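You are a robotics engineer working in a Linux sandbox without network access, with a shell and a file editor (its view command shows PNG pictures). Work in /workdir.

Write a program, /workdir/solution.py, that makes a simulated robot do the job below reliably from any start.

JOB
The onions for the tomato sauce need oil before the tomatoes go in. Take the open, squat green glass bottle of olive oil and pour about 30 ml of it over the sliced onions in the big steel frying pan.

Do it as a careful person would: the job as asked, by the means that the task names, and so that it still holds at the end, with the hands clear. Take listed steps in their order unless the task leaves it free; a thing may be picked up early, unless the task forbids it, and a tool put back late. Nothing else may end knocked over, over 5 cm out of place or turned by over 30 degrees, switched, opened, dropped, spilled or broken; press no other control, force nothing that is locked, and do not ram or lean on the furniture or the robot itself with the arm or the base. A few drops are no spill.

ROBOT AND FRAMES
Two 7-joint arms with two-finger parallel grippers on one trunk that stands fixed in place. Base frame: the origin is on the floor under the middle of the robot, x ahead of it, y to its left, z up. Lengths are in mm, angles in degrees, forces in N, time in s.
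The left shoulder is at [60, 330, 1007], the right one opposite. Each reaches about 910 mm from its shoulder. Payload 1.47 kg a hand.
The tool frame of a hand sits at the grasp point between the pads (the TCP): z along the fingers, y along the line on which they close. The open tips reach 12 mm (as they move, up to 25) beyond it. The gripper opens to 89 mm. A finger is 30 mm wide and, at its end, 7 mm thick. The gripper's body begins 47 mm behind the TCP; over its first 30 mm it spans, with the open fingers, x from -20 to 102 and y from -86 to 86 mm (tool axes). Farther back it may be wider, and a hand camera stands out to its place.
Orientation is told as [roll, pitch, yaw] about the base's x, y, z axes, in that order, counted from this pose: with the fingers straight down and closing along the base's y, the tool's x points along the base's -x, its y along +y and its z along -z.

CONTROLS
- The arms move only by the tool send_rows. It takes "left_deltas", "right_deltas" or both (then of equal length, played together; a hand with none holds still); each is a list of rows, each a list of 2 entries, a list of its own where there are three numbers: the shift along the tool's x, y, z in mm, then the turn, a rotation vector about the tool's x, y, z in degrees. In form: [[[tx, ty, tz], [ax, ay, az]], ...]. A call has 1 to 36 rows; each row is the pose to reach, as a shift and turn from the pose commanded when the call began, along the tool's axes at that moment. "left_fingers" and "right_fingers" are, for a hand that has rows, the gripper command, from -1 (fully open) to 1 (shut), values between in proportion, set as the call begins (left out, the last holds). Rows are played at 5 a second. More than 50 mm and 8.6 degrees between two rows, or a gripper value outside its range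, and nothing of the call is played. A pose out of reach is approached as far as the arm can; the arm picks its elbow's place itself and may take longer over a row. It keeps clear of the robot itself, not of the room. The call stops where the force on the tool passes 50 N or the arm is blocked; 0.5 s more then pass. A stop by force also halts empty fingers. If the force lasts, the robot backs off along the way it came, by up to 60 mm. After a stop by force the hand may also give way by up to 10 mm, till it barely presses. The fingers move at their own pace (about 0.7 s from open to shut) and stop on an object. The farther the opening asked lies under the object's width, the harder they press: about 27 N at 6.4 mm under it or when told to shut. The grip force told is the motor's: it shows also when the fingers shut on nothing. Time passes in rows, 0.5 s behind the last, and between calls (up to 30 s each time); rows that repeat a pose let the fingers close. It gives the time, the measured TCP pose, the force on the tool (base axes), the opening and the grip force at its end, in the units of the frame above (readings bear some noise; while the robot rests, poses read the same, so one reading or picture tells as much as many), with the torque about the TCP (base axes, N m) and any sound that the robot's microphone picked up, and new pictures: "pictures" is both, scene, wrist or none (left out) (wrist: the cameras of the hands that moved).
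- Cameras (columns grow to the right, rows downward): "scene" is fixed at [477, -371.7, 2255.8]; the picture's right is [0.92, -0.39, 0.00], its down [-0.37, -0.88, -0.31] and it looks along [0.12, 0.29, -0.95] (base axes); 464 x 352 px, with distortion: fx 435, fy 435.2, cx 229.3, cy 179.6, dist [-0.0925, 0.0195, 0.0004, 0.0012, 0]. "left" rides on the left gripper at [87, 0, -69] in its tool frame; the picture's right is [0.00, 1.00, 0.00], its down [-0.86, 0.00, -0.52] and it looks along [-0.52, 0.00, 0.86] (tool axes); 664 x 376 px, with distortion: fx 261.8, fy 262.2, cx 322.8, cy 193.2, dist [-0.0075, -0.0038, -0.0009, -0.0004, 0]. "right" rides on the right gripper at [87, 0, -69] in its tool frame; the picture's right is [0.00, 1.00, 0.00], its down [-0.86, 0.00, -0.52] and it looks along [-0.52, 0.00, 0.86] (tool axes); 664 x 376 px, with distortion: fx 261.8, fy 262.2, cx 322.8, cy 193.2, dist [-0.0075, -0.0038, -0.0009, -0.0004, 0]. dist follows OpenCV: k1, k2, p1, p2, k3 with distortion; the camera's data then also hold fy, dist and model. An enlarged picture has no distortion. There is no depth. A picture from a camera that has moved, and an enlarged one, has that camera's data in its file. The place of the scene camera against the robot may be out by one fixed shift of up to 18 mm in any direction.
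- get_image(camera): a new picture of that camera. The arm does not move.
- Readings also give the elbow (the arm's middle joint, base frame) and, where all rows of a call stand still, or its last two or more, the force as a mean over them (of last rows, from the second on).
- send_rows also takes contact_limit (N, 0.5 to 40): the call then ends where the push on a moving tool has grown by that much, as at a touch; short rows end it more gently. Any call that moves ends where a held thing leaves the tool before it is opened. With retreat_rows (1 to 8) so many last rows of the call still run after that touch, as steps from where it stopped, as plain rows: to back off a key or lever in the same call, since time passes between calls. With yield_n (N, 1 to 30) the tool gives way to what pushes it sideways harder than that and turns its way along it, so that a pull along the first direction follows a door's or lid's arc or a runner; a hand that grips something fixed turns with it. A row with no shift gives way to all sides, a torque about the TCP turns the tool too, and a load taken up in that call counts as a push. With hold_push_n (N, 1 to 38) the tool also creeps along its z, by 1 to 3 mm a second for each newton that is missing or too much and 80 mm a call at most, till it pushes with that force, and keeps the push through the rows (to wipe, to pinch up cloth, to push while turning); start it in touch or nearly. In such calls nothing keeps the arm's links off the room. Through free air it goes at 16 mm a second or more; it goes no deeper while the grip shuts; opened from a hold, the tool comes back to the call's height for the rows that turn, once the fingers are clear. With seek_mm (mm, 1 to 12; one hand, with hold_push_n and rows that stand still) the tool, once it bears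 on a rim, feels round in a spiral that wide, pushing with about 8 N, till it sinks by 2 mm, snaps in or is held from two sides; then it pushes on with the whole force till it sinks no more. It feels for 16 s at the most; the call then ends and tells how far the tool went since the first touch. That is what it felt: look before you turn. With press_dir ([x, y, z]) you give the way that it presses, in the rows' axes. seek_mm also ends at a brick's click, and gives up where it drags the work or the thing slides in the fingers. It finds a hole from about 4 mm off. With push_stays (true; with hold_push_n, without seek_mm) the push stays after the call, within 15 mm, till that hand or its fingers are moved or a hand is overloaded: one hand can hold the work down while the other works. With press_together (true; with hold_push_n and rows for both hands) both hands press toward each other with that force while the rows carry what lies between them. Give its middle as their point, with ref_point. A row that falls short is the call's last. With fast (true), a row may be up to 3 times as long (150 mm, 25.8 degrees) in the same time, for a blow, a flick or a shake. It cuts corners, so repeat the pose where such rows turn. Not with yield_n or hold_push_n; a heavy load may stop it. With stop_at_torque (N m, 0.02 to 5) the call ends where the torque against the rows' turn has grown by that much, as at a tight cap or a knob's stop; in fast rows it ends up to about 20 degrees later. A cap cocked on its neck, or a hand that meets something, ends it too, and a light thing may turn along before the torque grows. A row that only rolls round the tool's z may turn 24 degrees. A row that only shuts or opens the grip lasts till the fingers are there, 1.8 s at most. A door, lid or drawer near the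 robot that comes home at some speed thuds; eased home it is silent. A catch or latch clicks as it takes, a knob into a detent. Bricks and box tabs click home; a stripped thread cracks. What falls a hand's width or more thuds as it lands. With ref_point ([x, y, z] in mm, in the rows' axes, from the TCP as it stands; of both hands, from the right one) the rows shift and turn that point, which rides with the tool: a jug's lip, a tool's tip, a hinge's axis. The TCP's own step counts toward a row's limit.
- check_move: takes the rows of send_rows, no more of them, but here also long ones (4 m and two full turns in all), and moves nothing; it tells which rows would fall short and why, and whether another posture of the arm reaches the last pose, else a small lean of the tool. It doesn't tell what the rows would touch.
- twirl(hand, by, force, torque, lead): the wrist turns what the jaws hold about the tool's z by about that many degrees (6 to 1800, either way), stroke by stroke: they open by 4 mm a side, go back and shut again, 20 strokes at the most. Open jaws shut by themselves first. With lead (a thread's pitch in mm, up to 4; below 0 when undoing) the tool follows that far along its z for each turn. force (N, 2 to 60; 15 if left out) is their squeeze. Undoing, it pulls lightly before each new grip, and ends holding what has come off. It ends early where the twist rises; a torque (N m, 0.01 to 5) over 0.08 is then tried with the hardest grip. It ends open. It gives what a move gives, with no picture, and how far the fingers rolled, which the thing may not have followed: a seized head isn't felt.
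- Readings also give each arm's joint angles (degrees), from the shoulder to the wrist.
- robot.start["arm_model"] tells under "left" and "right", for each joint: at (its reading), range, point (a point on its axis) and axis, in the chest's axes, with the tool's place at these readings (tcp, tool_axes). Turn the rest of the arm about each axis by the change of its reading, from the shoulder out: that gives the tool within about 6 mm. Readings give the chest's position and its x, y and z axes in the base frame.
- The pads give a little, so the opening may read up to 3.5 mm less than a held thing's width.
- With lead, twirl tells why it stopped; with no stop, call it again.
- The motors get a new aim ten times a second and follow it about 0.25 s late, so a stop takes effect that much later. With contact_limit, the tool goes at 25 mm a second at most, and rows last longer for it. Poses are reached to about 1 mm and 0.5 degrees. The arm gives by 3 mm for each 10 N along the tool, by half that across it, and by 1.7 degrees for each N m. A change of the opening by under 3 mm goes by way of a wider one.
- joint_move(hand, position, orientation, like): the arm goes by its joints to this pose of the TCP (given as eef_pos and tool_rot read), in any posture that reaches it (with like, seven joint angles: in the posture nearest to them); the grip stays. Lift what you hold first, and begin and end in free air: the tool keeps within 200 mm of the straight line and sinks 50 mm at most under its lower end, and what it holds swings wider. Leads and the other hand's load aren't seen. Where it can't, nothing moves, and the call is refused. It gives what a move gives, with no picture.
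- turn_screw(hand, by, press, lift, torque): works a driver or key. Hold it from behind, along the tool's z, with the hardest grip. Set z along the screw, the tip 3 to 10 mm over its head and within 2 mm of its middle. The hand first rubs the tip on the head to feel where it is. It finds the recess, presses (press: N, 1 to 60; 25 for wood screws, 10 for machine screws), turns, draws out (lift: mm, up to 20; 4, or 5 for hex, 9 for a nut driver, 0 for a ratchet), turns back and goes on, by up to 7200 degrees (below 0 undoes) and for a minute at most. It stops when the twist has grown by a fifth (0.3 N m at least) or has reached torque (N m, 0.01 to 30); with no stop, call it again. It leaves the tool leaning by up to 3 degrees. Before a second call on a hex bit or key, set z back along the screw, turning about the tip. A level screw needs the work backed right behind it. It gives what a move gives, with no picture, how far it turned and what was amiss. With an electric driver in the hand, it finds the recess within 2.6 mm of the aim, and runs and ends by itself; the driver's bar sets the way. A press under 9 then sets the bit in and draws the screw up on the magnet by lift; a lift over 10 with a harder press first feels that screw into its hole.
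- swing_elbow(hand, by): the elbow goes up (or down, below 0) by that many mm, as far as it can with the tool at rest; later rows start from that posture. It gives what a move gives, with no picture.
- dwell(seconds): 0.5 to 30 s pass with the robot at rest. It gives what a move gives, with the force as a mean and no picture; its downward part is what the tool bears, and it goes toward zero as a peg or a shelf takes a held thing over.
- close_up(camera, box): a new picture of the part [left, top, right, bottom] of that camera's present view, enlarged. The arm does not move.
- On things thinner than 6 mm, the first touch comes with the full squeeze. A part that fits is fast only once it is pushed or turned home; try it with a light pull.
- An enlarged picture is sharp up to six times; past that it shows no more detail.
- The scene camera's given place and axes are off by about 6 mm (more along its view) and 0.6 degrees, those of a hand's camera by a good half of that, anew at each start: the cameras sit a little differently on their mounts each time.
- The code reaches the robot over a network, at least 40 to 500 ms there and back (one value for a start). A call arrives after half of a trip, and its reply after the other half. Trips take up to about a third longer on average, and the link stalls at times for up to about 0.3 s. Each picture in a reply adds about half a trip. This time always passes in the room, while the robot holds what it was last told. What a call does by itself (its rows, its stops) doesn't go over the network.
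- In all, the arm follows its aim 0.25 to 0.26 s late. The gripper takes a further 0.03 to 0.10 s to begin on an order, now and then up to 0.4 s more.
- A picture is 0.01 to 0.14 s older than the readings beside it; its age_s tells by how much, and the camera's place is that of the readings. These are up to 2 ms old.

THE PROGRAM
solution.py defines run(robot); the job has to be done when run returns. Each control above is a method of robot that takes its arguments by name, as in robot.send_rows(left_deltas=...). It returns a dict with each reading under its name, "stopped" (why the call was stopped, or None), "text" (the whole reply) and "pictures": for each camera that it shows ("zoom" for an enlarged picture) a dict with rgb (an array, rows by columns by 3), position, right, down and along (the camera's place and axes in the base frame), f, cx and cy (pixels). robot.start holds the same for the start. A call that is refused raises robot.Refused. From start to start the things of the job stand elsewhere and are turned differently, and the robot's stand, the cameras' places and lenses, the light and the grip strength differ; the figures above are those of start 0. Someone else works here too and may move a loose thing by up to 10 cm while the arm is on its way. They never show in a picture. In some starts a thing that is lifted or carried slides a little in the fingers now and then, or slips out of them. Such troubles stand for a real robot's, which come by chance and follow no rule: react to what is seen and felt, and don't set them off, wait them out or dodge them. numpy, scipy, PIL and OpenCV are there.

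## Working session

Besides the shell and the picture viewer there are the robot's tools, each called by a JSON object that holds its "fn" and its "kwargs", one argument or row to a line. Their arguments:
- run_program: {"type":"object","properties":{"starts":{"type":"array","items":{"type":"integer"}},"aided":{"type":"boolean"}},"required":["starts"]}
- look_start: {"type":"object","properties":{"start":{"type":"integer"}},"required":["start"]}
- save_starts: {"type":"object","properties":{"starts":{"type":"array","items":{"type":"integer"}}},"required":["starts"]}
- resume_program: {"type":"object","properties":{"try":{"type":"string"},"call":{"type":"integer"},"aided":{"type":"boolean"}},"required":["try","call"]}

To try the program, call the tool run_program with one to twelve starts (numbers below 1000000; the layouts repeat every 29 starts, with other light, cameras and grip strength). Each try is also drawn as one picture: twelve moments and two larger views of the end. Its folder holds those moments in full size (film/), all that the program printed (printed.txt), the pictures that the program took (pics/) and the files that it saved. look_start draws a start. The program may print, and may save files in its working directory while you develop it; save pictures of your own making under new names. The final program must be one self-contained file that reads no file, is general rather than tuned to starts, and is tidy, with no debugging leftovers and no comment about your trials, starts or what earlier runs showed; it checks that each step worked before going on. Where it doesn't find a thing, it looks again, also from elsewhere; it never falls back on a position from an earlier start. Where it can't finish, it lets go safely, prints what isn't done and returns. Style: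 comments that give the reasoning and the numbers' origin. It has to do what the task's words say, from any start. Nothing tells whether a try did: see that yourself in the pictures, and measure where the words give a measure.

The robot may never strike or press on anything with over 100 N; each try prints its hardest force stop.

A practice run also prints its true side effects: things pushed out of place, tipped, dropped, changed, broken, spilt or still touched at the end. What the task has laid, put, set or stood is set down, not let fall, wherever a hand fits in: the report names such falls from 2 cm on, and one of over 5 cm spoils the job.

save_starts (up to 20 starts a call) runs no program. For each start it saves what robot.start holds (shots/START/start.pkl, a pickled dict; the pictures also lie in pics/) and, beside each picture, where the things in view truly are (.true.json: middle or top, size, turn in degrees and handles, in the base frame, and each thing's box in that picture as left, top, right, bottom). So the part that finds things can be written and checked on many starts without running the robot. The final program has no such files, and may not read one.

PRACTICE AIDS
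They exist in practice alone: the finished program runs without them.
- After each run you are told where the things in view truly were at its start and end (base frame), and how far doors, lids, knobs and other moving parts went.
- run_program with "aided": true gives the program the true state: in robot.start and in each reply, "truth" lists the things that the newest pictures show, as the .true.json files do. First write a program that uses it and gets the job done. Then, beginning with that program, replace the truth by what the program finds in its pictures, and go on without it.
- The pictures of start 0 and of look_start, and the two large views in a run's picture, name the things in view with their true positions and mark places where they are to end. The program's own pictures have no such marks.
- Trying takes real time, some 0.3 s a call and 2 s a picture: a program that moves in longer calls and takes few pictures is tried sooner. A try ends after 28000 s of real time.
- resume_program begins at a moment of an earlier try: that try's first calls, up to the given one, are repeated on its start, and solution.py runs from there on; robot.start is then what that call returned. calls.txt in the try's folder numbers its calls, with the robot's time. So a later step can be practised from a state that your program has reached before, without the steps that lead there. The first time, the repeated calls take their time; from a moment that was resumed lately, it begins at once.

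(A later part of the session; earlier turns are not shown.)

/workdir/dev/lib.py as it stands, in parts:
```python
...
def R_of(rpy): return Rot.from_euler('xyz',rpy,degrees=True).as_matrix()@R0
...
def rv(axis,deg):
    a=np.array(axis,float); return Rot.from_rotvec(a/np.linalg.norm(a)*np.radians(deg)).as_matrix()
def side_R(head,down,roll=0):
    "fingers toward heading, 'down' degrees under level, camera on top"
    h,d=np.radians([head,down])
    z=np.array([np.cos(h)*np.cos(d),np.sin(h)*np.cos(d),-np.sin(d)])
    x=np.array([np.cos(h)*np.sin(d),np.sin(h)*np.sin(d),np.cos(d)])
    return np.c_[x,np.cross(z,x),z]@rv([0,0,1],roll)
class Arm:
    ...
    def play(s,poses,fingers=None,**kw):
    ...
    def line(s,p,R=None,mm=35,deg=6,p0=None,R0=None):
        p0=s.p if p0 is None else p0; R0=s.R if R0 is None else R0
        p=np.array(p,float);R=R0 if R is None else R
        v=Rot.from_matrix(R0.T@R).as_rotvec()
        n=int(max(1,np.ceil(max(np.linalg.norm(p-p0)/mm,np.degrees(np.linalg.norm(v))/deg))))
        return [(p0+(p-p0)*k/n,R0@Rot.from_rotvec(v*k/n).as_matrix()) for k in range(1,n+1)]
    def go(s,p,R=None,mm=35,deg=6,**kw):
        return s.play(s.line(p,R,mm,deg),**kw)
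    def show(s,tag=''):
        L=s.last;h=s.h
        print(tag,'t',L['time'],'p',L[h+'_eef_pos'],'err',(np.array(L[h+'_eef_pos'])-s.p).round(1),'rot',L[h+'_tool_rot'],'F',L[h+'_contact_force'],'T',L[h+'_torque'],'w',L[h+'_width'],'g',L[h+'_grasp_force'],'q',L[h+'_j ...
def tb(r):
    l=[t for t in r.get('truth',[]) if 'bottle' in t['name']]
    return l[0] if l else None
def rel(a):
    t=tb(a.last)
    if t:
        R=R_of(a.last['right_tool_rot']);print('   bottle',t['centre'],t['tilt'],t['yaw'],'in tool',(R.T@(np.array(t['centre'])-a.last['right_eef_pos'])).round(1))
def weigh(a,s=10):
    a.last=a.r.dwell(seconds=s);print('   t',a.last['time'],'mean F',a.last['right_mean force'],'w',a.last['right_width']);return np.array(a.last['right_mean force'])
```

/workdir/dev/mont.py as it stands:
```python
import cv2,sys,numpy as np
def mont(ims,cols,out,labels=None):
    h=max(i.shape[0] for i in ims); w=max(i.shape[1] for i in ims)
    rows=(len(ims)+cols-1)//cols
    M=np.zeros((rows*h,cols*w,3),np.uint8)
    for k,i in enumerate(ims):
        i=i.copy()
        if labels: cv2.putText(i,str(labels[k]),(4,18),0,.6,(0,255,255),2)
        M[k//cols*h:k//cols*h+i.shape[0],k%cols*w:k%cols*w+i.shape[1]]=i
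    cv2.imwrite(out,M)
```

{"fn": "run_program", "kwargs": {
  "starts": [30],
  "aided": true
}}

```text
start 30: the program ran to its end; ended at 451 s after 36 calls; force stops 0; side effects: none; picture: runs/006_start30/film.png
truly, at the start (base frame, mm): olive oil bottle middle [718.0, -268.0, 1065.0], turned 175.0 degrees; frying pan middle [760.0, 261.0, 1033.0], turned 32.0 degrees; peeled tomato middle [499.0, -75.0, 1051.0]; onion slice middle [524.0, 185.0, 1002.0], turned -130.0 degrees; peeled tomato middle [497.0, -97.0, 1024.0]; onion slice middle [554.0, 130.0, 999.0], turned 179.0 degrees; peeled tomato middle [551.0, -66.0, 1038.0]; onion slice middle [529.0, 226.0, 997.0], turned -158.0 degrees; peeled tomato middle [473.0, -146.0, 1025.0]; onion slice middle [567.0, 125.0, 993.0], turned 134.0 degrees; onion slice middle [546.0, 195.0, 993.0], turned 61.0 degrees; tuna can middle [614.0, -507.0, 1103.0], turned 152.0 degrees; parmesan chunk middle [517.0, -396.0, 1013.0], turned 166.0 degrees; onion slice middle [600.0, 99.0, 993.0], turned 128.0 degrees; onion slice middle [603.0, 121.0, 997.0], turned -85.0 degrees; peeled tomato middle [518.0, -168.0, 1039.0]
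truly, at the end (base frame, mm): olive oil bottle middle [728.0, -272.0, 1105.0], turned -177.0 degrees; frying pan middle [760.0, 261.0, 1033.0], turned 32.0 degrees; peeled tomato middle [611.0, -202.0, 1047.0]; serving spoon middle [580.0, -244.0, 1064.0], turned 91.0 degrees; peeled tomato middle [550.0, -214.0, 1027.0]; glass bowl middle [550.0, -149.0, 1029.0], turned 90.0 degrees; butcher block board middle [598.0, -202.0, 960.0], turned 90.0 degrees; peeled tomato middle [517.0, -168.0, 1040.0]; tuna can middle [614.0, -507.0, 1103.0], turned 152.0 degrees; peeled tomato middle [593.0, -81.0, 1033.0]; peeled tomato middle [502.0, -196.0, 1012.0]; parmesan chunk middle [517.0, -396.0, 1013.0], turned 166.0 degrees; peeled tomato middle [551.0, -66.0, 1039.0]; whole tomato can middle [617.0, -509.0, 1011.0], turned 152.0 degrees; peeled tomato middle [473.0, -146.0, 1026.0]; peeled tomato middle [497.0, -97.0, 1025.0]
] w 35.2 g 27.4 q [-101.5, -33.1, 85.1, 115.0, -43.0, -24.6, 30.5]
   bottle [724.0, -315.0, 1124.0] 37 177.0 in tool [-71.   -3.   22.8]
   t 239.3 mean F [0.01, -0.01, -8.48] w 35.2
   bottle [724.0, -315.0, 1124.0] 37 177.0 in tool [-71.1  -2.9  22.8]
60 t 242.8 p [715.9, -270.1, 1182.8] err [ 0.8 -1.8  0. ] rot [81.4, 29.1, -102.6] F [-0.1, 0.0, -8.3] T [0.72, 0.08, 0.02] w 35.2 g 28.4 q [-102.4, -47.5, 79.0, 115.7, -41.1, -30.0, 23.1]
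   bottle [724.0, -333.0, 1142.0] 57 180.0 in tool [-71.9  -3.3  22.4]
   t 273.5 mean F [0.02, 0.0, -8.48] w 35.2
   bottle [725.0, -333.0, 1143.0] 57 180.0 in tool [-71.3  -2.7  23. ]
0 t 281.0 p [716.1, -270.9, 1182.2] err [ 1.  -2.6 -0.6] rot [0.3, 74.9, -175.1] F [0.3, 1.1, -9.4] T [0.01, 0.03, 0.0] w 35.1 g 27.6 q [-117.1, -10.4, 110.0, 115.2, -41.7, -20.5, 46.5]
   bottle [719.0, -268.0, 1107.0] 3 175.0 in tool [-71.8  -2.8  22.6]
   t 311.8 mean F [0.01, 0.01, -8.5] w 35.1
   bottle [719.0, -268.0, 1108.0] 3 175.0 in tool [-71.5  -2.5  22.4]
15 t 315.8 p [716.9, -270.2, 1182.2] err [ 1.8 -1.9 -0.6] rot [0.1, 60.1, -175.3] F [0.8, 0.3, -8.1] T [-0.05, -0.09, -0.01] w 35.1 g 27.4 q [-132.0, -40.2, 92.5, 73.3, -101.4, -52.4, 136.4]
   bottle [707.0, -269.0, 1107.0] 8 176.0 in tool [-70.1  -2.1  29. ]
   t 346.5 mean F [0.0, 0.02, -8.49] w 35.1
   bottle [708.0, -269.0, 1107.0] 7 176.0 in tool [-70.1  -1.4  30.1]
30 t 349.4 p [717.3, -270.3, 1182.8] err [ 2.2 -2.   0. ] rot [0.2, 50.0, -175.1] F [0.7, -0.9, -9.0] T [-0.05, -0.15, -0.03] w 35.1 g 27.0 q [-161.4, -50.8, 95.1, 27.1, -99.7, -74.1, 163.6]
   bottle [706.0, -269.0, 1107.0] 7 177.0 in tool [-65.2  -2.4  40.2]
   t 380.1 mean F [0.02, -0.01, -8.44] w 35.1
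   bottle [706.0, -269.0, 1107.0] 6 177.0 in tool [-65.6  -2.4  40.6]
45 t 382.3 p [715.6, -270.3, 1182.3] err [ 0.5 -2.  -0.5] rot [0.4, 49.7, -175.0] F [0.2, -1.0, -9.4] T [-0.02, -0.12, 0.01] w 35.1 g 27.2 q [-160.9, -51.6, 91.2, 27.7, -96.3, -75.3, 163.2]
   bottle [704.0, -269.0, 1107.0] 7 176.0 in tool [-64.8  -2.6  40. ]
   t 413.0 mean F [0.0, 0.03, -8.44] w 35.1
   bottle [704.0, -269.0, 1107.0] 6 176.0 in tool [-64.8  -2.5  40. ]
0 t 419.5 p [716.4, -270.8, 1181.5] err [ 1.3 -2.5 -1.3] rot [-175.9, 85.7, 8.6] F [-0.2, 0.7, -9.3] T [-0.01, 0.16, 0.05] w 34.2 g 24.9 q [-117.0, -64.1, 80.7, 117.0, -19.9, -60.2, 83.2]
   bottle [729.0, -271.0, 1105.0] 5 -177.0 in tool [-77.2   1.6   6.8]
   t 450.2 mean F [0.01, 0.0, -8.45] w 34.2
   bottle [728.0, -272.0, 1105.0] 5 -177.0 in tool [-77.1   1.6   6.4]
```

```bash
cd /workdir/dev; head -24 ../runs/006_start30/printed.txt; python3 -c "
from mont import *
import glob
f=sorted(glob.glob('../runs/006_start30/pics/*.png'))[3:]
print([i[-13:] for i in f])
f=[f[i] for i in (1,2,4,11,12,20)]
mont([cv2.imread(i) for i in f],3,'m.png',[i.split('/')[-1] for i in f])
"
```

```text
 t 5.6 p [449.9, -399.9, 1329.7] err [0. 0. 0.] rot [-0.1, 55.0, -179.8] F [0.5, 0.2, 0.2] T [0.02, 0.01, -0.04] w 88.6 g 0.1 q [-82.7, -20.5, 32.5, 80.5, -129.9, -75.7, 137.8]
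 t 7.9 p [632.1, -274.5, 1191.5] err [0.7 1.1 1.2] rot [0.3, 74.6, -175.1] F [-0.3, 0.0, -0.5] T [0.03, 0.01, 0.03] w 88.6 g 0.0 q [-62.1, -18.9, 48.2, 126.6, -62.2, -25.8, 68.6]
 t 11.6 p [715.4, -269.5, 1139.1] err [ 0.3 -1.2  1.3] rot [0.3, 74.9, -175.0] F [0.0, 0.1, -1.0] T [0.03, 0.04, 0.03] w 88.6 g 0.0 q [-117.2, -18.5, 107.5, 119.2, -36.9, -29.2, 47.3]
   bottle [718.0, -268.0, 1065.0] 0 175.0 in tool [-70.8  -1.4  21.9]
   t 42.3 mean F [-0.02, -0.02, -0.04] w 88.6
 t 44.9 p [715.0, -268.6, 1139.2] err [-0.1 -0.3  1.4] rot [0.5, 74.9, -174.6] F [-0.1, 2.6, 0.4] T [0.02, 0.02, 0.01] w 35.2 g 28.2 q [-117.1, -18.4, 107.5, 119.2, -37.0, -29.1, 47.3]
   bottle [718.0, -268.0, 1065.0] 0 175.0 in tool [-70.8  -0.5  22.3]
 t 46.6 p [716.6, -268.8, 1153.0] err [ 1.5 -0.5  0.2] rot [0.6, 74.8, -174.6] F [-0.1, 0.2, -8.3] T [0.02, 0.03, 0.05] w 35.2 g 27.4 q [-117.2, -15.9, 108.3, 117.7, -39.1, -26.3, 47.5]
   bottle [719.0, -269.0, 1079.0] 0 175.0 in tool [-70.8   0.2  21.7]
   t 77.3 mean F [-0.01, 0.03, -8.47] w 35.2
   t 107.9 mean F [0.03, 0.0, -8.52] w 35.2
   t 138.6 mean F [0.03, 0.0, -8.49] w 35.2
   t 169.2 mean F [0.03, 0.03, -8.45] w 35.2
 t 171.2 p [715.3, -269.6, 1183.5] err [ 0.2 -1.3  0.7] rot [0.5, 74.8, -174.7] F [1.2, -0.1, -7.9] T [-0.01, 0.03, 0.02] w 35.2 g 28.2 q [-116.8, -10.1, 109.7, 115.0, -43.0, -20.1, 47.4]
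   bottle [718.0, -269.0, 1109.0] 0 175.0 in tool [-71.2  -0.5  22.2]
20 t 174.1 p [716.1, -269.8, 1182.7] err [ 1.  -1.5 -0.1] rot [54.7, 65.2, -123.1] F [-0.3, -0.6, -7.8] T [0.27, 0.04, -0.05] w 35.2 g 27.9 q [-104.1, -20.5, 93.1, 115.1, -42.5, -21.8, 37.7]
   bottle [722.0, -293.0, 1111.0] 18 176.0 in tool [-71.9  -2.4  23.2]
   t 204.8 mean F [0.03, 0.03, -8.48] w 35.2
   bottle [721.0, -293.0, 1112.0] 18 176.0 in tool [-71.3  -2.6  22.1]
40 t 208.5 p [716.7, -269.9, 1183.0] err [ 1.6 -1.6  0.2] rot [72.7, 47.7, -108.0] F [0.7, 0.6, -8.1] T [0.56, 0.08, -0.03] w 35.2 g 27.4 q [-101.5, -33.1, 85.1, 115.0, -43.0, -24.6, 30.5]
   bottle [724.0, -315.0, 1124.0] 37 177.0 in tool [-71.   -3.   22.8]
   t 239.3 mean F [0.01, -0.01, -8.48] w 35.2
   bottle [724.0, -315.0, 1124.0] 37 177.0 in tool [-71.1  -2.9  22.8]
60 t 242.8 p [715.9, -270.1, 1182.8] err [ 0.8 -1.8  0. ] rot [81.4, 29.1, -102.6] F [-0.1, 0.0, -8.3] T [0.72, 0.08, 0.02] w 35.2 g 28.4 q [-102.4, -47.5, 79.0, 115.7, -41.1, -30.0, 23.1]
['003_right.png', '005_right.png', '009_right.png', '010_right.png', '019_right.png', '020_right.png', '020_scene.png', '023_right.png', '024_right.png', '024_scene.png', '027_right.png', '028_right.png', '028_scene.png', '031_right.png', '032_right.png', '032_scene.png', '035_right.png', '036_right.png', '036_scene.png', '039_right.png', '040_right.png', '040_scene.png', '043_right.png', '044_right.png', '044_scene.png', '047_right.png', '048_right.png', '048_scene.png', '051_right.png']
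```

View /workdir/dev/m.png

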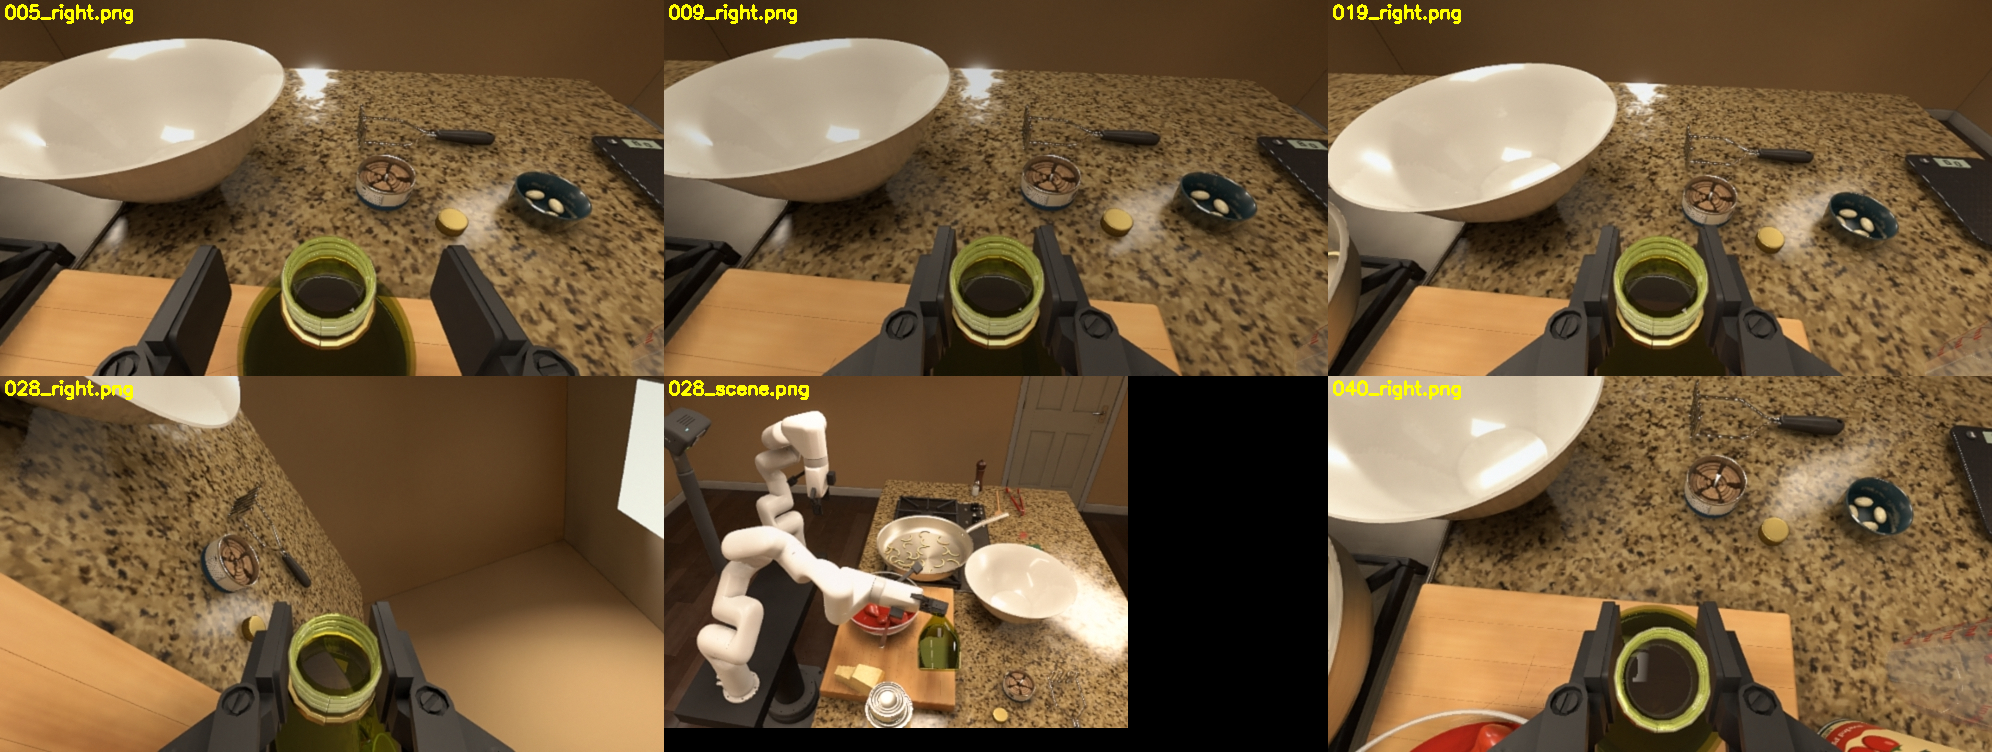

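```bash
cd /workdir; cat > dev/e1.py <<'E'
def run(robot):
    a=Arm(robot,'right')
    b=np.array(tb(robot.start)['centre'])
    q7=robot.start['right_joint angles'][6]
    a.go(a.p,a.R@rv([0,0,1],-q7),deg=8);a.show()
    a.go([480,-380,1330],side_R(0,30));a.show()
    R=side_R(5,15)
    g=b+[0,0,72]
    a.go(g-R[:,2]*90+[0,0,30],R,pictures='wrist');a.show()
    b=np.array(tb(a.last)['centre']);g=b+[0,0,70]
    a.go(g-R[:,2]*50,mm=15)
    a.play(a.line(g-R[:,2]*6,mm=8)+[(g-R[:,2]*6,R)]*2,pictures='wrist');a.show();rel(a)
    a.play([(a.p,a.R)]*6,fingers=1,pictures='wrist');a.show();rel(a)
    a.go(a.p+[0,0,15],mm=3,pictures='wrist');a.show();rel(a)
    weigh(a,30)
    a.go(a.p+[0,0,125],mm=10);a.show()
    R=side_R(40,15); ax=[np.cos(np.radians(40)),np.sin(np.radians(40)),0]
    a.go([640,190,1275],R,mm=15,pictures='both');a.show();rel(a)
    a.go([640,190,1180],rv(ax,-60)@R,deg=2,pictures='both');a.show();rel(a)
    a.go([640,190,1150],rv(ax,-70)@R,deg=1,pictures='both');a.show();rel(a)
    w0=weigh(a,30)[2]
    for ang in np.arange(72,92,1.):
        a.go(a.p,rv(ax,-ang)@R,deg=.5,pictures='wrist');a.show(ang);rel(a)
        w=weigh(a,20)[2]
        a.last=robot.send_rows(right_deltas=[[[0,0,0],[0,0,0]]],pictures='both')
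        if w-w0>.3:break
    a.go([640,190,1180],rv(ax,-60)@R,deg=2,pictures='both');a.show();rel(a)
    a.go([640,190,1275],R,deg=2,pictures='both');a.show();rel(a)
    weigh(a,30)
E
cat dev/lib.py dev/e1.py > solution.py
```

```text
(no output)
```

{"fn": "run_program", "kwargs": {
  "starts": [30],
  "aided": true
}}

```text
start 30: the program ran to its end; ended at 164 s after 19 calls; force stops 0; side effects: none; picture: runs/007_start30/film.png
truly, at the start (base frame, mm): olive oil bottle middle [718.0, -268.0, 1065.0], turned 175.0 degrees; frying pan middle [760.0, 261.0, 1033.0], turned 32.0 degrees; peeled tomato middle [499.0, -75.0, 1051.0]; onion slice middle [524.0, 185.0, 1002.0], turned -130.0 degrees; peeled tomato middle [497.0, -97.0, 1024.0]; onion slice middle [554.0, 130.0, 999.0], turned 179.0 degrees; peeled tomato middle [551.0, -66.0, 1038.0]; onion slice middle [529.0, 226.0, 997.0], turned -158.0 degrees; peeled tomato middle [473.0, -146.0, 1025.0]; onion slice middle [567.0, 125.0, 993.0], turned 134.0 degrees; onion slice middle [546.0, 195.0, 993.0], turned 61.0 degrees; tuna can middle [614.0, -507.0, 1103.0], turned 152.0 degrees; parmesan chunk middle [517.0, -396.0, 1013.0], turned 166.0 degrees; onion slice middle [600.0, 99.0, 993.0], turned 128.0 degrees; onion slice middle [603.0, 121.0, 997.0], turned -85.0 degrees; peeled tomato middle [518.0, -168.0, 1039.0]
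truly, at the end (base frame, mm): olive oil bottle middle [690.0, 130.0, 1079.0], turned -147.0 degrees; frying pan middle [760.0, 261.0, 1033.0], turned 32.0 degrees; onion slice middle [619.0, 176.0, 998.0], turned -32.0 degrees; onion slice middle [607.0, 180.0, 993.0], turned 9.0 degrees; onion slice middle [657.0, 221.0, 993.0], turned 163.0 degrees; onion slice middle [628.0, 133.0, 993.0], turned 14.0 degrees; onion slice middle [600.0, 120.0, 997.0], turned -89.0 degrees; onion slice middle [594.0, 248.0, 993.0], turned 137.0 degrees; onion slice middle [668.0, 268.0, 993.0], turned -138.0 degrees; onion slice middle [554.0, 130.0, 999.0], turned 179.0 degrees; onion slice middle [546.0, 195.0, 993.0], turned 61.0 degrees; onion slice middle [567.0, 125.0, 993.0], turned 134.0 degrees; onion slice middle [637.0, 80.0, 999.0], turned -19.0 degrees; onion slice middle [524.0, 185.0, 1002.0], turned -130.0 degrees; onion slice middle [730.0, 146.0, 994.0], turned -21.0 degrees; onion slice middle [594.0, 98.0, 993.0], turned 124.0 degrees
0.01] w 88.6 g 0.1 q [-2.3, 7.0, 10.1, 123.5, 7.4, -25.5, -7.1]
   bottle [718.0, -268.0, 1065.0] 0 175.0 in tool [-67.9   1.1  23.4]
 t 15.8 p [712.9, -268.4, 1137.4] err [0.7 0.1 0.8] rot [-0.2, 74.9, -175.2] F [0.8, -2.5, 0.5] T [-0.01, 0.04, 0.0] w 35.3 g 28.0 q [-3.1, 6.9, 10.4, 123.6, 5.8, -25.4, -5.9]
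   bottle [718.0, -268.0, 1065.0] 0 175.0 in tool [-68.6   0.1  23.8]
 t 18.3 p [711.9, -268.2, 1150.9] err [-0.3  0.3 -0.7] rot [-0.3, 74.7, -175.3] F [0.4, 0.4, -7.3] T [-0.03, 0.07, 0.0] w 35.3 g 28.3 q [-3.2, 5.4, 10.4, 122.8, 5.7, -23.0, -5.6]
   bottle [717.0, -268.0, 1079.0] 0 175.0 in tool [-68.    0.3  23.9]
   t 49.0 mean F [0.05, 0.03, -8.47] w 35.3
 t 53.1 p [712.6, -271.2, 1275.8] err [ 0.4 -2.7 -0.8] rot [-0.4, 74.9, -175.0] F [0.3, -2.0, -8.0] T [-0.04, 0.04, 0.08] w 35.3 g 28.0 q [-7.8, -1.0, 13.6, 109.2, 4.7, -3.1, -4.3]
 t 59.9 p [639.9, 190.9, 1276.5] err [-0.1  0.9  1.5] rot [-0.4, 75.0, -140.6] F [-0.3, -0.9, -7.6] T [-0.06, 0.01, 0.06] w 35.3 g 28.0 q [21.7, 27.5, 25.1, 71.6, -45.4, 10.0, 35.3]
   bottle [644.0, 195.0, 1204.0] 0 -150.0 in tool [-68.5  -0.4  24.3]
 t 66.9 p [639.4, 189.7, 1180.4] err [-0.6 -0.3  0.4] rot [81.2, 29.2, -67.3] F [-0.2, 0.5, -8.6] T [0.57, 0.56, 0.04] w 35.3 g 27.0 q [39.7, 26.2, 2.2, 77.2, -111.1, 15.8, 52.3]
   bottle [687.0, 142.0, 1131.0] 53 -140.0 in tool [-78.5  -8.6  27.1]
 t 69.8 p [639.2, 190.8, 1149.7] err [-0.8  0.8 -0.3] rot [84.4, 19.6, -65.8] F [-0.9, 0.6, -9.0] T [0.6, 0.56, 0.0] w 35.3 g 27.2 q [41.6, 26.9, 1.6, 80.3, -124.0, 20.7, 56.3]
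   bottle [692.0, 137.0, 1112.0] 62 -139.0 in tool [-79.3  -9.2  27.1]
   t 100.5 mean F [-0.03, 0.02, -8.46] w 35.3
72.0 t 102.1 p [639.9, 190.8, 1149.8] err [-0.1  0.8 -0.2] rot [84.9, 17.5, -65.6] F [-0.2, 0.7, -8.3] T [0.55, 0.47, -0.03] w 37.5 g 28.2 q [42.0, 27.0, 1.3, 80.2, -124.8, 21.0, 55.1]
   bottle [690.0, 139.0, 1102.0] 54 -141.0 in tool [-79.1 -22.9  26.4]
   t 122.8 mean F [0.03, 0.03, 0.03] w 0.2
 t 126.5 p [639.4, 190.1, 1180.5] err [-0.6  0.1  0.5] rot [81.4, 28.8, -66.8] F [-0.1, 0.9, 0.3] T [-0.03, 0.03, 0.02] w 0.2 g 22.7 q [39.4, 26.4, 2.6, 77.0, -111.9, 15.5, 52.4]
   bottle [690.0, 130.0, 1079.0] 5 -147.0 in tool [-114.8  -48.7   30.5]
 t 133.5 p [639.6, 192.0, 1275.5] err [-0.4  2.   0.5] rot [-0.4, 74.8, -140.2] F [0.5, 0.0, 0.3] T [0.03, -0.03, -0.03] w 0.2 g 22.8 q [20.0, 28.0, 27.6, 71.4, -46.5, 10.5, 35.0]
   bottle [690.0, 130.0, 1079.0] 5 -147.0 in tool [-189.9   80.2   50. ]
   t 164.2 mean F [-0.02, -0.03, -0.05] w 0.2
```

```bash
cd /workdir/dev; head -4 ../runs/007_start30/printed.txt; cat ../runs/007_start30/calls.txt | tr '\n' ';'; cat > v.py <<'E'
import sys,glob
from mont import *
d=glob.glob(f'/workdir/runs/{sys.argv[1]}_*')[0]
f=[]
for p in sys.argv[3:]: f+=sorted(glob.glob(f'{d}/pics/{p}*.png'))
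mont([cv2.imread(i) for i in f],int(sys.argv[2]),'/workdir/dev/m.png',[i.split('/')[-1] for i in f])
E
ls ../runs/007_start30/pics/*.png | xargs -n1 basename | tr '\n' ' '; python3 v.py 007 3 '01[2-9]_r' '01[4-9]_s'
```

```text
 t 4.0 p [265.3, -540.8, 1260.0] err [ 0.1 -0.8 -0.1] rot [0.1, 0.0, 135.7] F [0.4, 0.2, 0.3] T [0.02, 0.0, -0.04] w 88.6 g 0.1 q [-12.6, -24.8, -19.7, 88.4, -9.1, 114.9, 9.9]
 t 7.2 p [479.6, -380.1, 1328.3] err [-0.4 -0.1 -1.7] rot [-0.4, 59.9, 179.5] F [0.6, 0.0, 0.8] T [0.01, -0.01, -0.01] w 88.6 g 0.0 q [6.2, -42.5, -9.6, 123.3, -4.0, 38.9, -2.8]
 t 9.2 p [628.7, -276.7, 1191.8] err [-2.7 -1.1  1.5] rot [-0.1, 74.9, -175.3] F [-0.3, 0.2, 0.0] T [0.01, -0.03, 0.0] w 88.6 g 0.1 q [-0.8, -13.4, 5.4, 136.3, -2.0, -18.0, 3.0]
 t 13.0 p [713.0, -267.3, 1136.7] err [0.8 1.2 0.1] rot [-0.1, 74.9, -175.4] F [0.8, 0.1, -0.1] T [0.01, 0.02, -0.01] w 88.6 g 0.1 q [-2.3, 7.0, 10.1, 123.5, 7.4, -25.5, -7.1]
1 4.0 s send_rows;2 7.2 s send_rows;3 9.2 s send_rows;4 10.7 s send_rows;5 13.0 s send_rows;6 15.8 s send_rows;7 18.3 s send_rows;8 49.0 s dwell;9 53.1 s send_rows;10 59.9 s send_rows;11 66.9 s send_rows;12 69.8 s send_rows;13 100.5 s dwell;14 102.1 s send_rows;15 122.8 s dwell;16 123.6 s send_rows;17 126.5 s send_rows;18 133.5 s send_rows;19 164.2 s dwell;000_left.png 000_right.png 000_scene.png 004_right.png 006_right.png 008_right.png 009_right.png 014_right.png 014_scene.png 015_right.png 015_scene.png 016_right.png 016_scene.png 019_right.png 022_right.png 022_scene.png 023_right.png 023_scene.png 024_right.png 024_scene.png 
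```

View /workdir/dev/m.png

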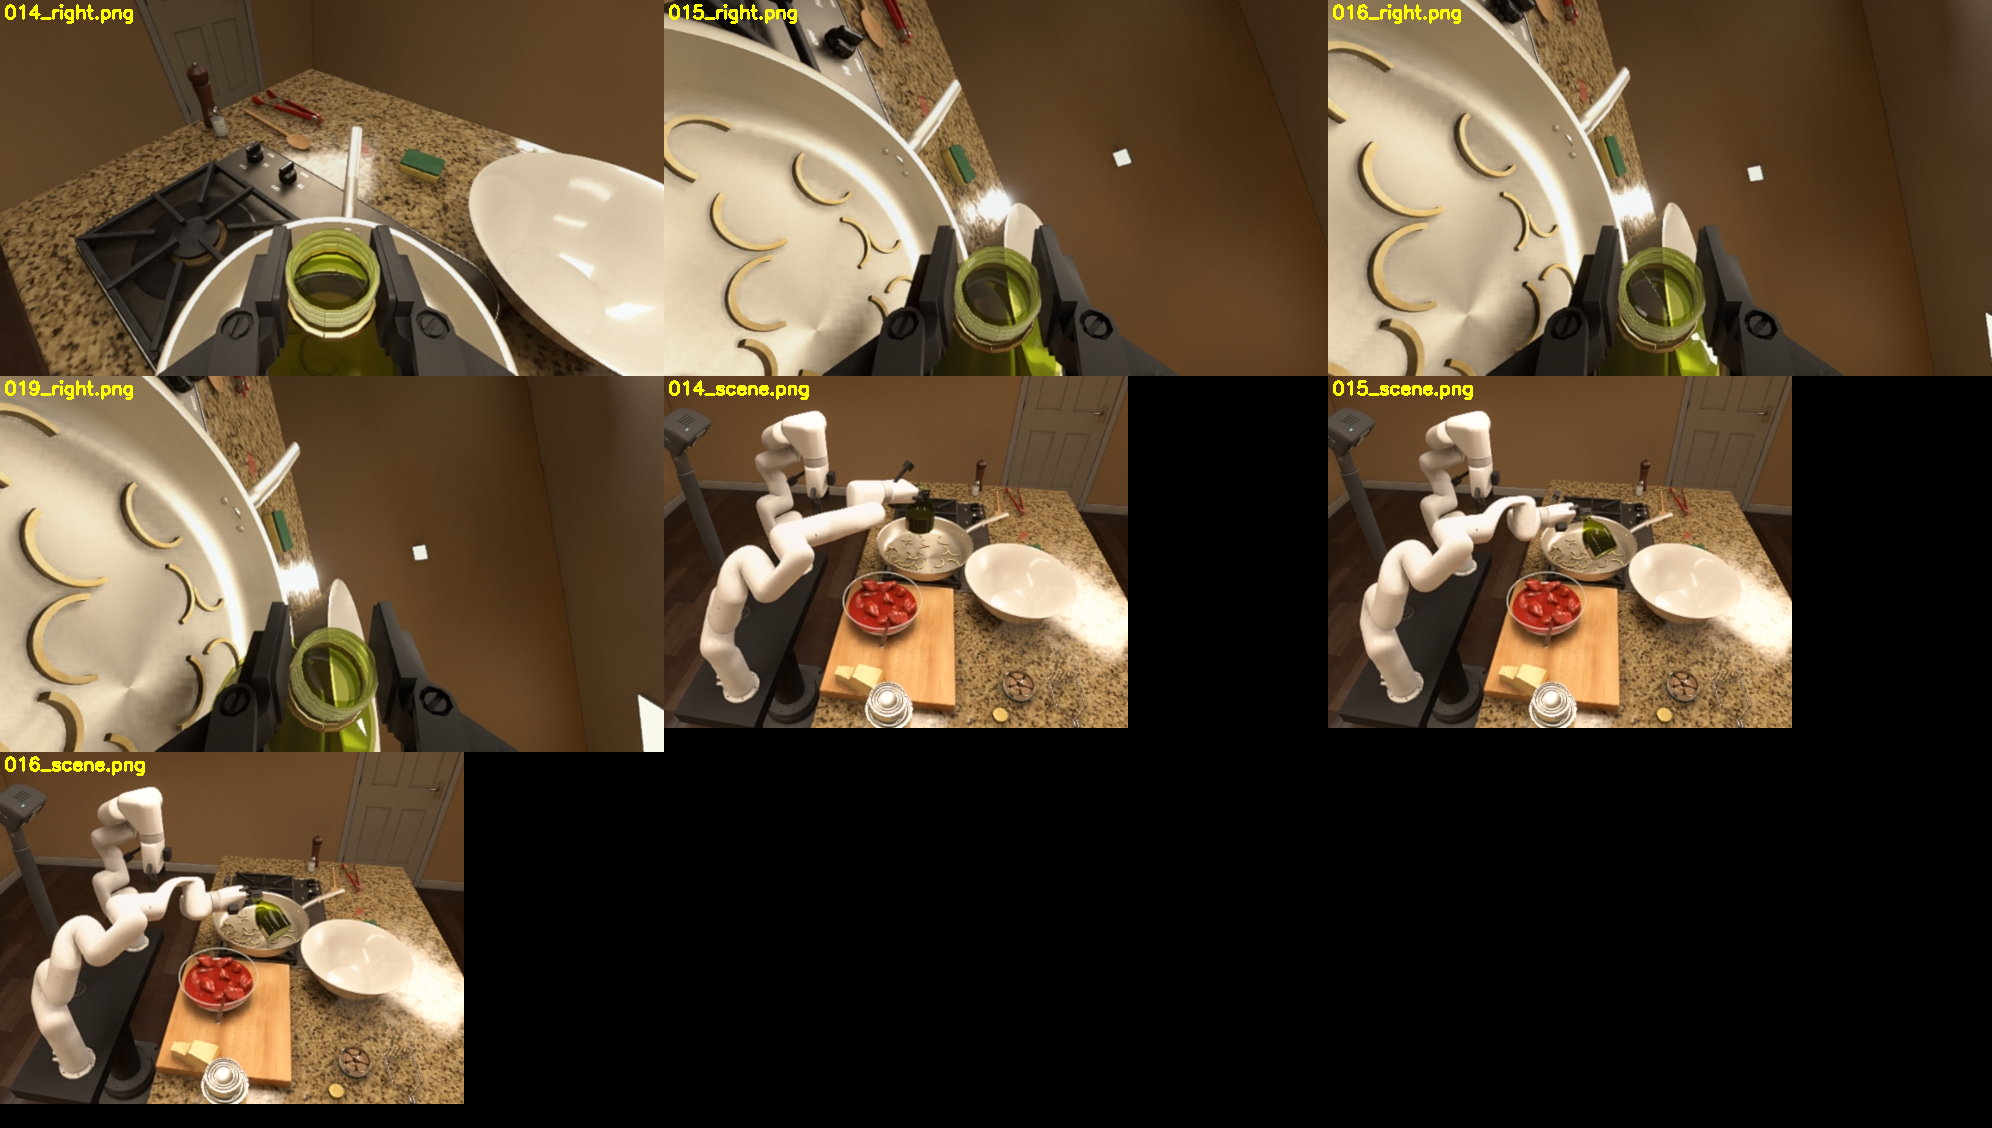

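```bash
cd /workdir; cat >> dev/lib.py <<'E'
def st(a,tag=''):
    t=tb(a.last);L=a.last
    s=f"{tag} t{L['time']} w{L['right_width']} g{L['right_grasp_force']} T{np.linalg.norm(L['right_torque']):.2f}"
    if t:
        R=R_of(L['right_tool_rot']);s+=f" tilt{t['tilt']} {(R.T@(np.array(t['centre'])-L['right_eef_pos'])).round(1)}"
    print(s)
E
cat > dev/e1.py <<'E'
def run(robot):
    a=Arm(robot,'right')
    b=np.array(tb(robot.start)['centre']);c=b+[-78,458,-1065]
    q7=robot.start['right_joint angles'][6]
    a.go(a.p,a.R@rv([0,0,1],-q7),deg=8)
    a.go([480,-380,1330],side_R(0,30))
    R=side_R(5,15)
    g=b+[0,0,72]
    a.go(g-R[:,2]*90+[0,0,30],R,pictures='wrist')
    b=np.array(tb(a.last)['centre']);g=b+[0,0,70]
    a.go(g-R[:,2]*50,mm=15)
    a.play(a.line(g-R[:,2]*6,mm=8)+[(g-R[:,2]*6,R)]*2)
    a.play([(a.p,a.R)]*6,fingers=1,pictures='wrist');st(a)
    a.go(a.p+[0,0,15],mm=3,pictures='wrist');st(a)
    w0=weigh(a,30)[2]
    a.go(a.p+[0,0,125],mm=10)
    R=side_R(40,15); ax=[np.cos(np.radians(40)),np.sin(np.radians(40)),0]
    a.go(c+[0,0,1275],R,mm=15,pictures='wrist');st(a)
    for ang,z in ((20,1240),(40,1210),(50,1195),(60,1180),(70,1150)):
        a.go(c+[0,0,z],rv(ax,-ang)@R,deg=2,pictures='wrist');st(a,ang)
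    for ang in list(np.arange(72,80,2.))+list(np.arange(80,95,1.)):
        a.go(a.p,rv(ax,-ang)@R,deg=.5,pictures='wrist');st(a,ang)
        w=weigh(a,10)[2]
        if w-w0>.3:break
    robot.get_image(camera='scene');robot.get_image(camera='right')
    a.go(c+[0,0,1180],rv(ax,-60)@R,deg=2,pictures='both');st(a)
    a.go(c+[0,0,1275],R,deg=2,pictures='both');st(a)
    weigh(a,30)
E
cat dev/lib.py dev/e1.py > solution.py
```

```text
(no output)
```

{"fn": "run_program", "kwargs": {
  "starts": [0,1,2],
  "aided": true
}}

```text
start 0: the program ran to its end; ended at 120 s after 22 calls; force stops 0; side effects: oil bottle tipped; picture: runs/008_start0/film.png
truly, at the start (base frame, mm): olive oil bottle middle [668.0, -318.0, 1065.0], turned 175.0 degrees; frying pan middle [710.0, 211.0, 1033.0], turned 32.0 degrees; onion slice middle [474.0, 135.0, 1002.0], turned -130.0 degrees; onion slice middle [479.0, 176.0, 997.0], turned -158.0 degrees; onion slice middle [491.0, 85.0, 997.0], turned -128.0 degrees; onion slice middle [504.0, 80.0, 999.0], turned 179.0 degrees; onion slice middle [496.0, 145.0, 993.0], turned 61.0 degrees; tuna can middle [564.0, -557.0, 1103.0], turned 152.0 degrees; peeled tomato middle [451.0, -122.0, 1052.0]; onion slice middle [517.0, 75.0, 993.0], turned 134.0 degrees; parmesan chunk middle [467.0, -445.0, 1013.0], turned 166.0 degrees; onion slice middle [553.0, 71.0, 997.0], turned -85.0 degrees; onion slice middle [544.0, 198.0, 993.0], turned 137.0 degrees; onion slice middle [550.0, 49.0, 993.0], turned 128.0 degrees; peeled tomato middle [504.0, -114.0, 1039.0]; onion slice middle [558.0, 129.0, 993.0], turned 11.0 degrees
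truly, at the end (base frame, mm): olive oil bottle middle [710.0, -124.0, 1068.0], turned 178.0 degrees; frying pan middle [710.0, 211.0, 1033.0], turned 32.0 degrees; onion slice middle [583.0, 119.0, 996.0], turned -41.0 degrees; onion slice middle [558.0, 129.0, 993.0], turned 11.0 degrees; onion slice middle [607.0, 171.0, 993.0], turned 163.0 degrees; onion slice middle [553.0, 71.0, 997.0], turned -85.0 degrees; onion slice middle [607.0, 78.0, 993.0], turned -7.0 degrees; onion slice middle [544.0, 198.0, 993.0], turned 137.0 degrees; onion slice middle [618.0, 218.0, 993.0], turned -138.0 degrees; onion slice middle [504.0, 80.0, 999.0], turned 179.0 degrees; onion slice middle [589.0, 29.0, 999.0], turned -24.0 degrees; onion slice middle [496.0, 145.0, 993.0], turned 61.0 degrees; onion slice middle [517.0, 75.0, 993.0], turned 134.0 degrees; onion slice middle [550.0, 49.0, 993.0], turned 128.0 degrees; onion slice middle [474.0, 135.0, 1002.0], turned -130.0 degrees; onion slice middle [684.0, 93.0, 993.0], turned -21.0 degrees
 t15.7 w35.4 g26.8 T0.15 tilt0 [-67.5   0.2  24.6]
 t18.1 w35.4 g27.4 T0.04 tilt0 [-67.7  -0.1  25.3]
   t 48.8 mean F [0.03, -0.02, -8.45] w 35.4
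STOP stopped in row 17 (right hand): the held thing left the tool; the commanded pose is now the measured one
 t55.9 w0.0 g19.6 T0.09 tilt56 [-186.1   66.6  115. ]
20 t59.5 w0.0 g20.2 T0.02 tilt56 [-268.   203.8   -8.5]
40 t62.4 w0.0 g20.4 T0.05 tilt56 [-297.8  122.1   -1.8]
50 t64.0 w0.0 g19.8 T0.05 tilt56 [-304.1   82.5    1.3]
60 t65.7 w0.0 g19.6 T0.02 tilt56 [-306.7   42.3    1. ]
70 t67.5 w0.0 g19.4 T0.03 tilt56 [-298.8   18.9   -1.5]
72.0 t69.1 w0.0 g20.1 T0.04 tilt56 [-299.3    8.9   -1.4]
   t 79.8 mean F [0.06, -0.02, 0.0] w 0.0
 t82.8 w0.0 g19.6 T0.01 tilt56 [-305.9   43.3    0.6]
 t89.7 w0.0 g19.8 T0.02 tilt56 [-217.6  278.7  -22.2]
   t 120.4 mean F [0.02, 0.03, 0.0] w 0.0

start 1: the program ran to its end; ended at 287 s after 48 calls; force stops 0; side effects: none; picture: runs/008_start1/film.png
truly, at the start (base frame, mm): olive oil bottle middle [718.0, -268.0, 1065.0], turned 175.0 degrees; frying pan middle [760.0, 261.0, 1033.0], turned 32.0 degrees; peeled tomato middle [499.0, -75.0, 1051.0]; onion slice middle [541.0, 135.0, 997.0], turned -128.0 degrees; peeled tomato middle [497.0, -97.0, 1024.0]; onion slice middle [524.0, 185.0, 1002.0], turned -130.0 degrees; onion slice middle [554.0, 130.0, 999.0], turned 179.0 degrees; peeled tomato middle [551.0, -66.0, 1038.0]; onion slice middle [529.0, 226.0, 997.0], turned -158.0 degrees; peeled tomato middle [473.0, -146.0, 1025.0]; onion slice middle [567.0, 125.0, 993.0], turned 134.0 degrees; onion slice middle [546.0, 195.0, 993.0], turned 61.0 degrees; onion slice middle [600.0, 99.0, 993.0], turned 128.0 degrees; peeled tomato middle [518.0, -168.0, 1039.0]; onion slice middle [603.0, 121.0, 997.0], turned -85.0 degrees; peeled tomato middle [593.0, -82.0, 1032.0]
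truly, at the end (base frame, mm): olive oil bottle middle [643.0, 196.0, 1202.0], turned -150.0 degrees; frying pan middle [760.0, 261.0, 1033.0], turned 32.0 degrees; onion slice middle [633.0, 168.0, 993.0], turned -37.0 degrees; onion slice middle [608.0, 179.0, 993.0], turned 11.0 degrees; onion slice middle [657.0, 221.0, 993.0], turned 163.0 degrees; onion slice middle [603.0, 121.0, 997.0], turned -85.0 degrees; onion slice middle [657.0, 128.0, 993.0], turned -7.0 degrees; onion slice middle [594.0, 248.0, 993.0], turned 137.0 degrees; onion slice middle [552.0, 130.0, 999.0], turned 177.0 degrees; onion slice middle [681.0, 271.0, 993.0], turned -149.0 degrees; onion slice middle [546.0, 195.0, 993.0], turned 61.0 degrees; onion slice middle [639.0, 79.0, 999.0], turned -24.0 degrees; onion slice middle [567.0, 125.0, 993.0], turned 134.0 degrees; onion slice middle [600.0, 99.0, 993.0], turned 128.0 degrees; onion slice middle [524.0, 185.0, 1002.0], turned -130.0 degrees; onion slice middle [529.0, 226.0, 997.0], turned -158.0 degrees
 t15.8 w35.6 g27.5 T0.16 tilt0 [-67.5   0.2  24.1]
 t17.7 w35.6 g27.6 T0.03 tilt0 [-67.5   0.2  24.4]
   t 48.5 mean F [0.02, 0.02, -8.43] w 35.6
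 t60.3 w35.6 g27.8 T0.09 tilt0 [-67.6   0.7  24.2]
20 t63.4 w35.6 g27.7 T0.33 tilt18 [-68.5  -2.1  24.6]
40 t67.3 w35.6 g28.3 T0.58 tilt37 [-68.4  -2.6  24.6]
50 t70.1 w35.6 g27.7 T0.64 tilt47 [-68.1  -2.9  25.2]
60 t72.0 w35.6 g28.1 T0.70 tilt57 [-68.9  -2.9  24.8]
70 t74.0 w35.6 g27.9 T0.80 tilt67 [-68.7  -3.3  24.9]
72.0 t76.5 w35.6 g28.3 T0.81 tilt69 [-68.3  -2.9  24.5]
   t 87.3 mean F [-0.01, -0.02, -8.55] w 35.6
74.0 t88.8 w35.6 g27.7 T0.78 tilt71 [-69.   -3.2  24.5]
   t 99.5 mean F [0.07, 0.03, -8.48] w 35.6
76.0 t101.2 w35.6 g28.3 T0.84 tilt73 [-68.2  -2.7  24.1]
   t 111.9 mean F [0.03, 0.01, -8.48] w 35.6
78.0 t113.4 w35.6 g27.5 T0.82 tilt75 [-68.5  -3.   24.3]
   t 124.2 mean F [-0.04, 0.06, -8.56] w 35.6
80.0 t125.8 w35.6 g28.0 T0.83 tilt77 [-68.3  -2.8  24.8]
   t 136.6 mean F [0.02, 0.04, -8.47] w 35.6
81.0 t137.6 w35.6 g27.7 T0.82 tilt78 [-69.   -2.6  24.9]
   t 148.4 mean F [-0.02, -0.02, -8.44] w 35.6
82.0 t149.7 w35.6 g27.9 T0.85 tilt79 [-68.9  -2.9  24.7]
   t 160.4 mean F [-0.08, -0.06, -8.47] w 35.6
83.0 t161.5 w35.6 g27.7 T0.86 tilt80 [-68.3  -3.2  24.6]
   t 172.2 mean F [0.0, -0.02, -8.55] w 35.6
84.0 t173.5 w35.6 g27.4 T0.86 tilt81 [-68.7  -3.2  24.1]
   t 184.2 mean F [0.02, 0.03, -8.5] w 35.6
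85.0 t185.5 w35.6 g27.4 T0.86 tilt82 [-68.5  -3.3  24.9]
   t 196.2 mean F [-0.01, 0.06, -8.5] w 35.6
86.0 t197.3 w35.6 g28.0 T0.84 tilt83 [-69.1  -3.3  24.4]
   t 208.1 mean F [0.04, 0.0, -8.43] w 35.6
87.0 t209.4 w35.6 g28.2 T0.83 tilt84 [-68.2  -2.8  24.5]
   t 220.1 mean F [-0.03, -0.06, -8.37] w 35.6
88.0 t221.4 w35.6 g28.1 T0.82 tilt85 [-68.2  -3.5  24.3]
   t 232.1 mean F [-0.03, -0.03, -8.13] w 35.6
89.0 t233.3 w35.6 g28.3 T0.80 tilt86 [-68.   -2.8  24.3]
   t 244.1 mean F [0.05, -0.1, -7.99] w 35.6
 t249.2 w35.6 g28.1 T0.70 tilt57 [-68.5  -3.1  24.7]
 t256.4 w35.6 g27.6 T0.06 tilt3 [-68.6  -2.8  24.2]
   t 287.2 mean F [0.03, 0.02, -7.93] w 35.6

start 2: the program ran to its end; ended at 173 s after 30 calls; force stops 0; side effects: none; picture: runs/008_start2/film.png
truly, at the start (base frame, mm): olive oil bottle middle [668.0, -268.0, 1065.0], turned 175.0 degrees; frying pan middle [710.0, 261.0, 1033.0], turned 32.0 degrees; peeled tomato middle [449.0, -74.0, 1051.0]; onion slice middle [474.0, 185.0, 1002.0], turned -130.0 degrees; onion slice middle [491.0, 136.0, 997.0], turned -128.0 degrees; tuna can middle [564.0, -506.0, 1103.0], turned 152.0 degrees; onion slice middle [504.0, 131.0, 999.0], turned 179.0 degrees; onion slice middle [479.0, 226.0, 997.0], turned -158.0 degrees; onion slice middle [496.0, 195.0, 993.0], turned 61.0 degrees; onion slice middle [517.0, 126.0, 993.0], turned 134.0 degrees; peeled tomato middle [501.0, -66.0, 1038.0]; peeled tomato middle [447.0, -97.0, 1024.0]; parmesan chunk middle [467.0, -395.0, 1013.0], turned 166.0 degrees; onion slice middle [550.0, 99.0, 993.0], turned 128.0 degrees; onion slice middle [553.0, 121.0, 997.0], turned -85.0 degrees; peeled tomato middle [424.0, -146.0, 1025.0]
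truly, at the end (base frame, mm): olive oil bottle middle [650.0, 134.0, 1078.0], turned -151.0 degrees; frying pan middle [710.0, 261.0, 1033.0], turned 32.0 degrees; onion slice middle [577.0, 171.0, 997.0], turned -40.0 degrees; onion slice middle [558.0, 180.0, 993.0], turned 10.0 degrees; onion slice middle [607.0, 221.0, 993.0], turned 163.0 degrees; onion slice middle [585.0, 138.0, 993.0], turned -8.0 degrees; onion slice middle [552.0, 122.0, 997.0], turned -84.0 degrees; onion slice middle [544.0, 249.0, 993.0], turned 137.0 degrees; onion slice middle [618.0, 268.0, 993.0], turned -138.0 degrees; onion slice middle [504.0, 131.0, 999.0], turned 179.0 degrees; onion slice middle [496.0, 195.0, 993.0], turned 61.0 degrees; onion slice middle [517.0, 126.0, 993.0], turned 134.0 degrees; onion slice middle [587.0, 80.0, 997.0], turned -19.0 degrees; onion slice middle [550.0, 99.0, 993.0], turned 128.0 degrees; onion slice middle [474.0, 185.0, 1002.0], turned -130.0 degrees; onion slice middle [491.0, 136.0, 997.0], turned -129.0 degrees
 t15.3 w35.7 g27.9 T0.19 tilt0 [-67.6   0.1  24.4]
 t16.9 w35.7 g27.7 T0.07 tilt0 [-68.2  -0.2  25.2]
   t 47.5 mean F [-0.02, 0.0, -8.46] w 35.7
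 t58.3 w34.2 g28.0 T0.08 tilt1 [-77.1  -0.9  25.1]
20 t61.9 w34.2 g27.9 T0.31 tilt17 [-77.5  -3.5  26.1]
40 t64.8 w34.2 g27.6 T0.57 tilt37 [-77.   -3.   25.8]
50 t67.3 w34.2 g28.3 T0.72 tilt47 [-77.6  -2.9  26.1]
60 t69.1 w34.2 g27.4 T0.81 tilt57 [-77.5  -3.4  26.2]
70 t70.9 w34.2 g28.0 T0.86 tilt66 [-77.8  -4.1  26.2]
72.0 t72.5 w34.2 g28.1 T0.90 tilt69 [-78.1  -4.1  26.7]
   t 83.1 mean F [0.01, -0.04, -8.48] w 34.2
74.0 t84.5 w34.2 g27.7 T0.90 tilt71 [-77.4  -4.   26.4]
   t 95.1 mean F [-0.11, -0.02, -8.49] w 34.2
76.0 t96.7 w34.2 g28.0 T0.89 tilt73 [-77.6  -4.4  26.8]
   t 107.4 mean F [0.11, 0.02, -8.46] w 34.2
78.0 t108.7 w34.2 g28.3 T0.92 tilt74 [-77.8  -3.5  26.9]
   t 119.4 mean F [-0.08, -0.01, -8.52] w 34.2
STOP stopped in row 5 (right hand): the held thing left the tool; the commanded pose is now the measured one
80.0 t121.3 w0.0 g21.5 T0.05 tilt4 [-89.8 -62.9  32.7]
   t 131.9 mean F [0.03, 0.01, -0.04] w 0.0
 t134.9 w0.0 g21.7 T0.03 tilt4 [-114.2  -46.4   40.8]
 t142.6 w0.0 g21.5 T0.01 tilt4 [-185.5   79.7   59.3]
   t 173.2 mean F [0.04, -0.04, 0.02] w 0.0
```

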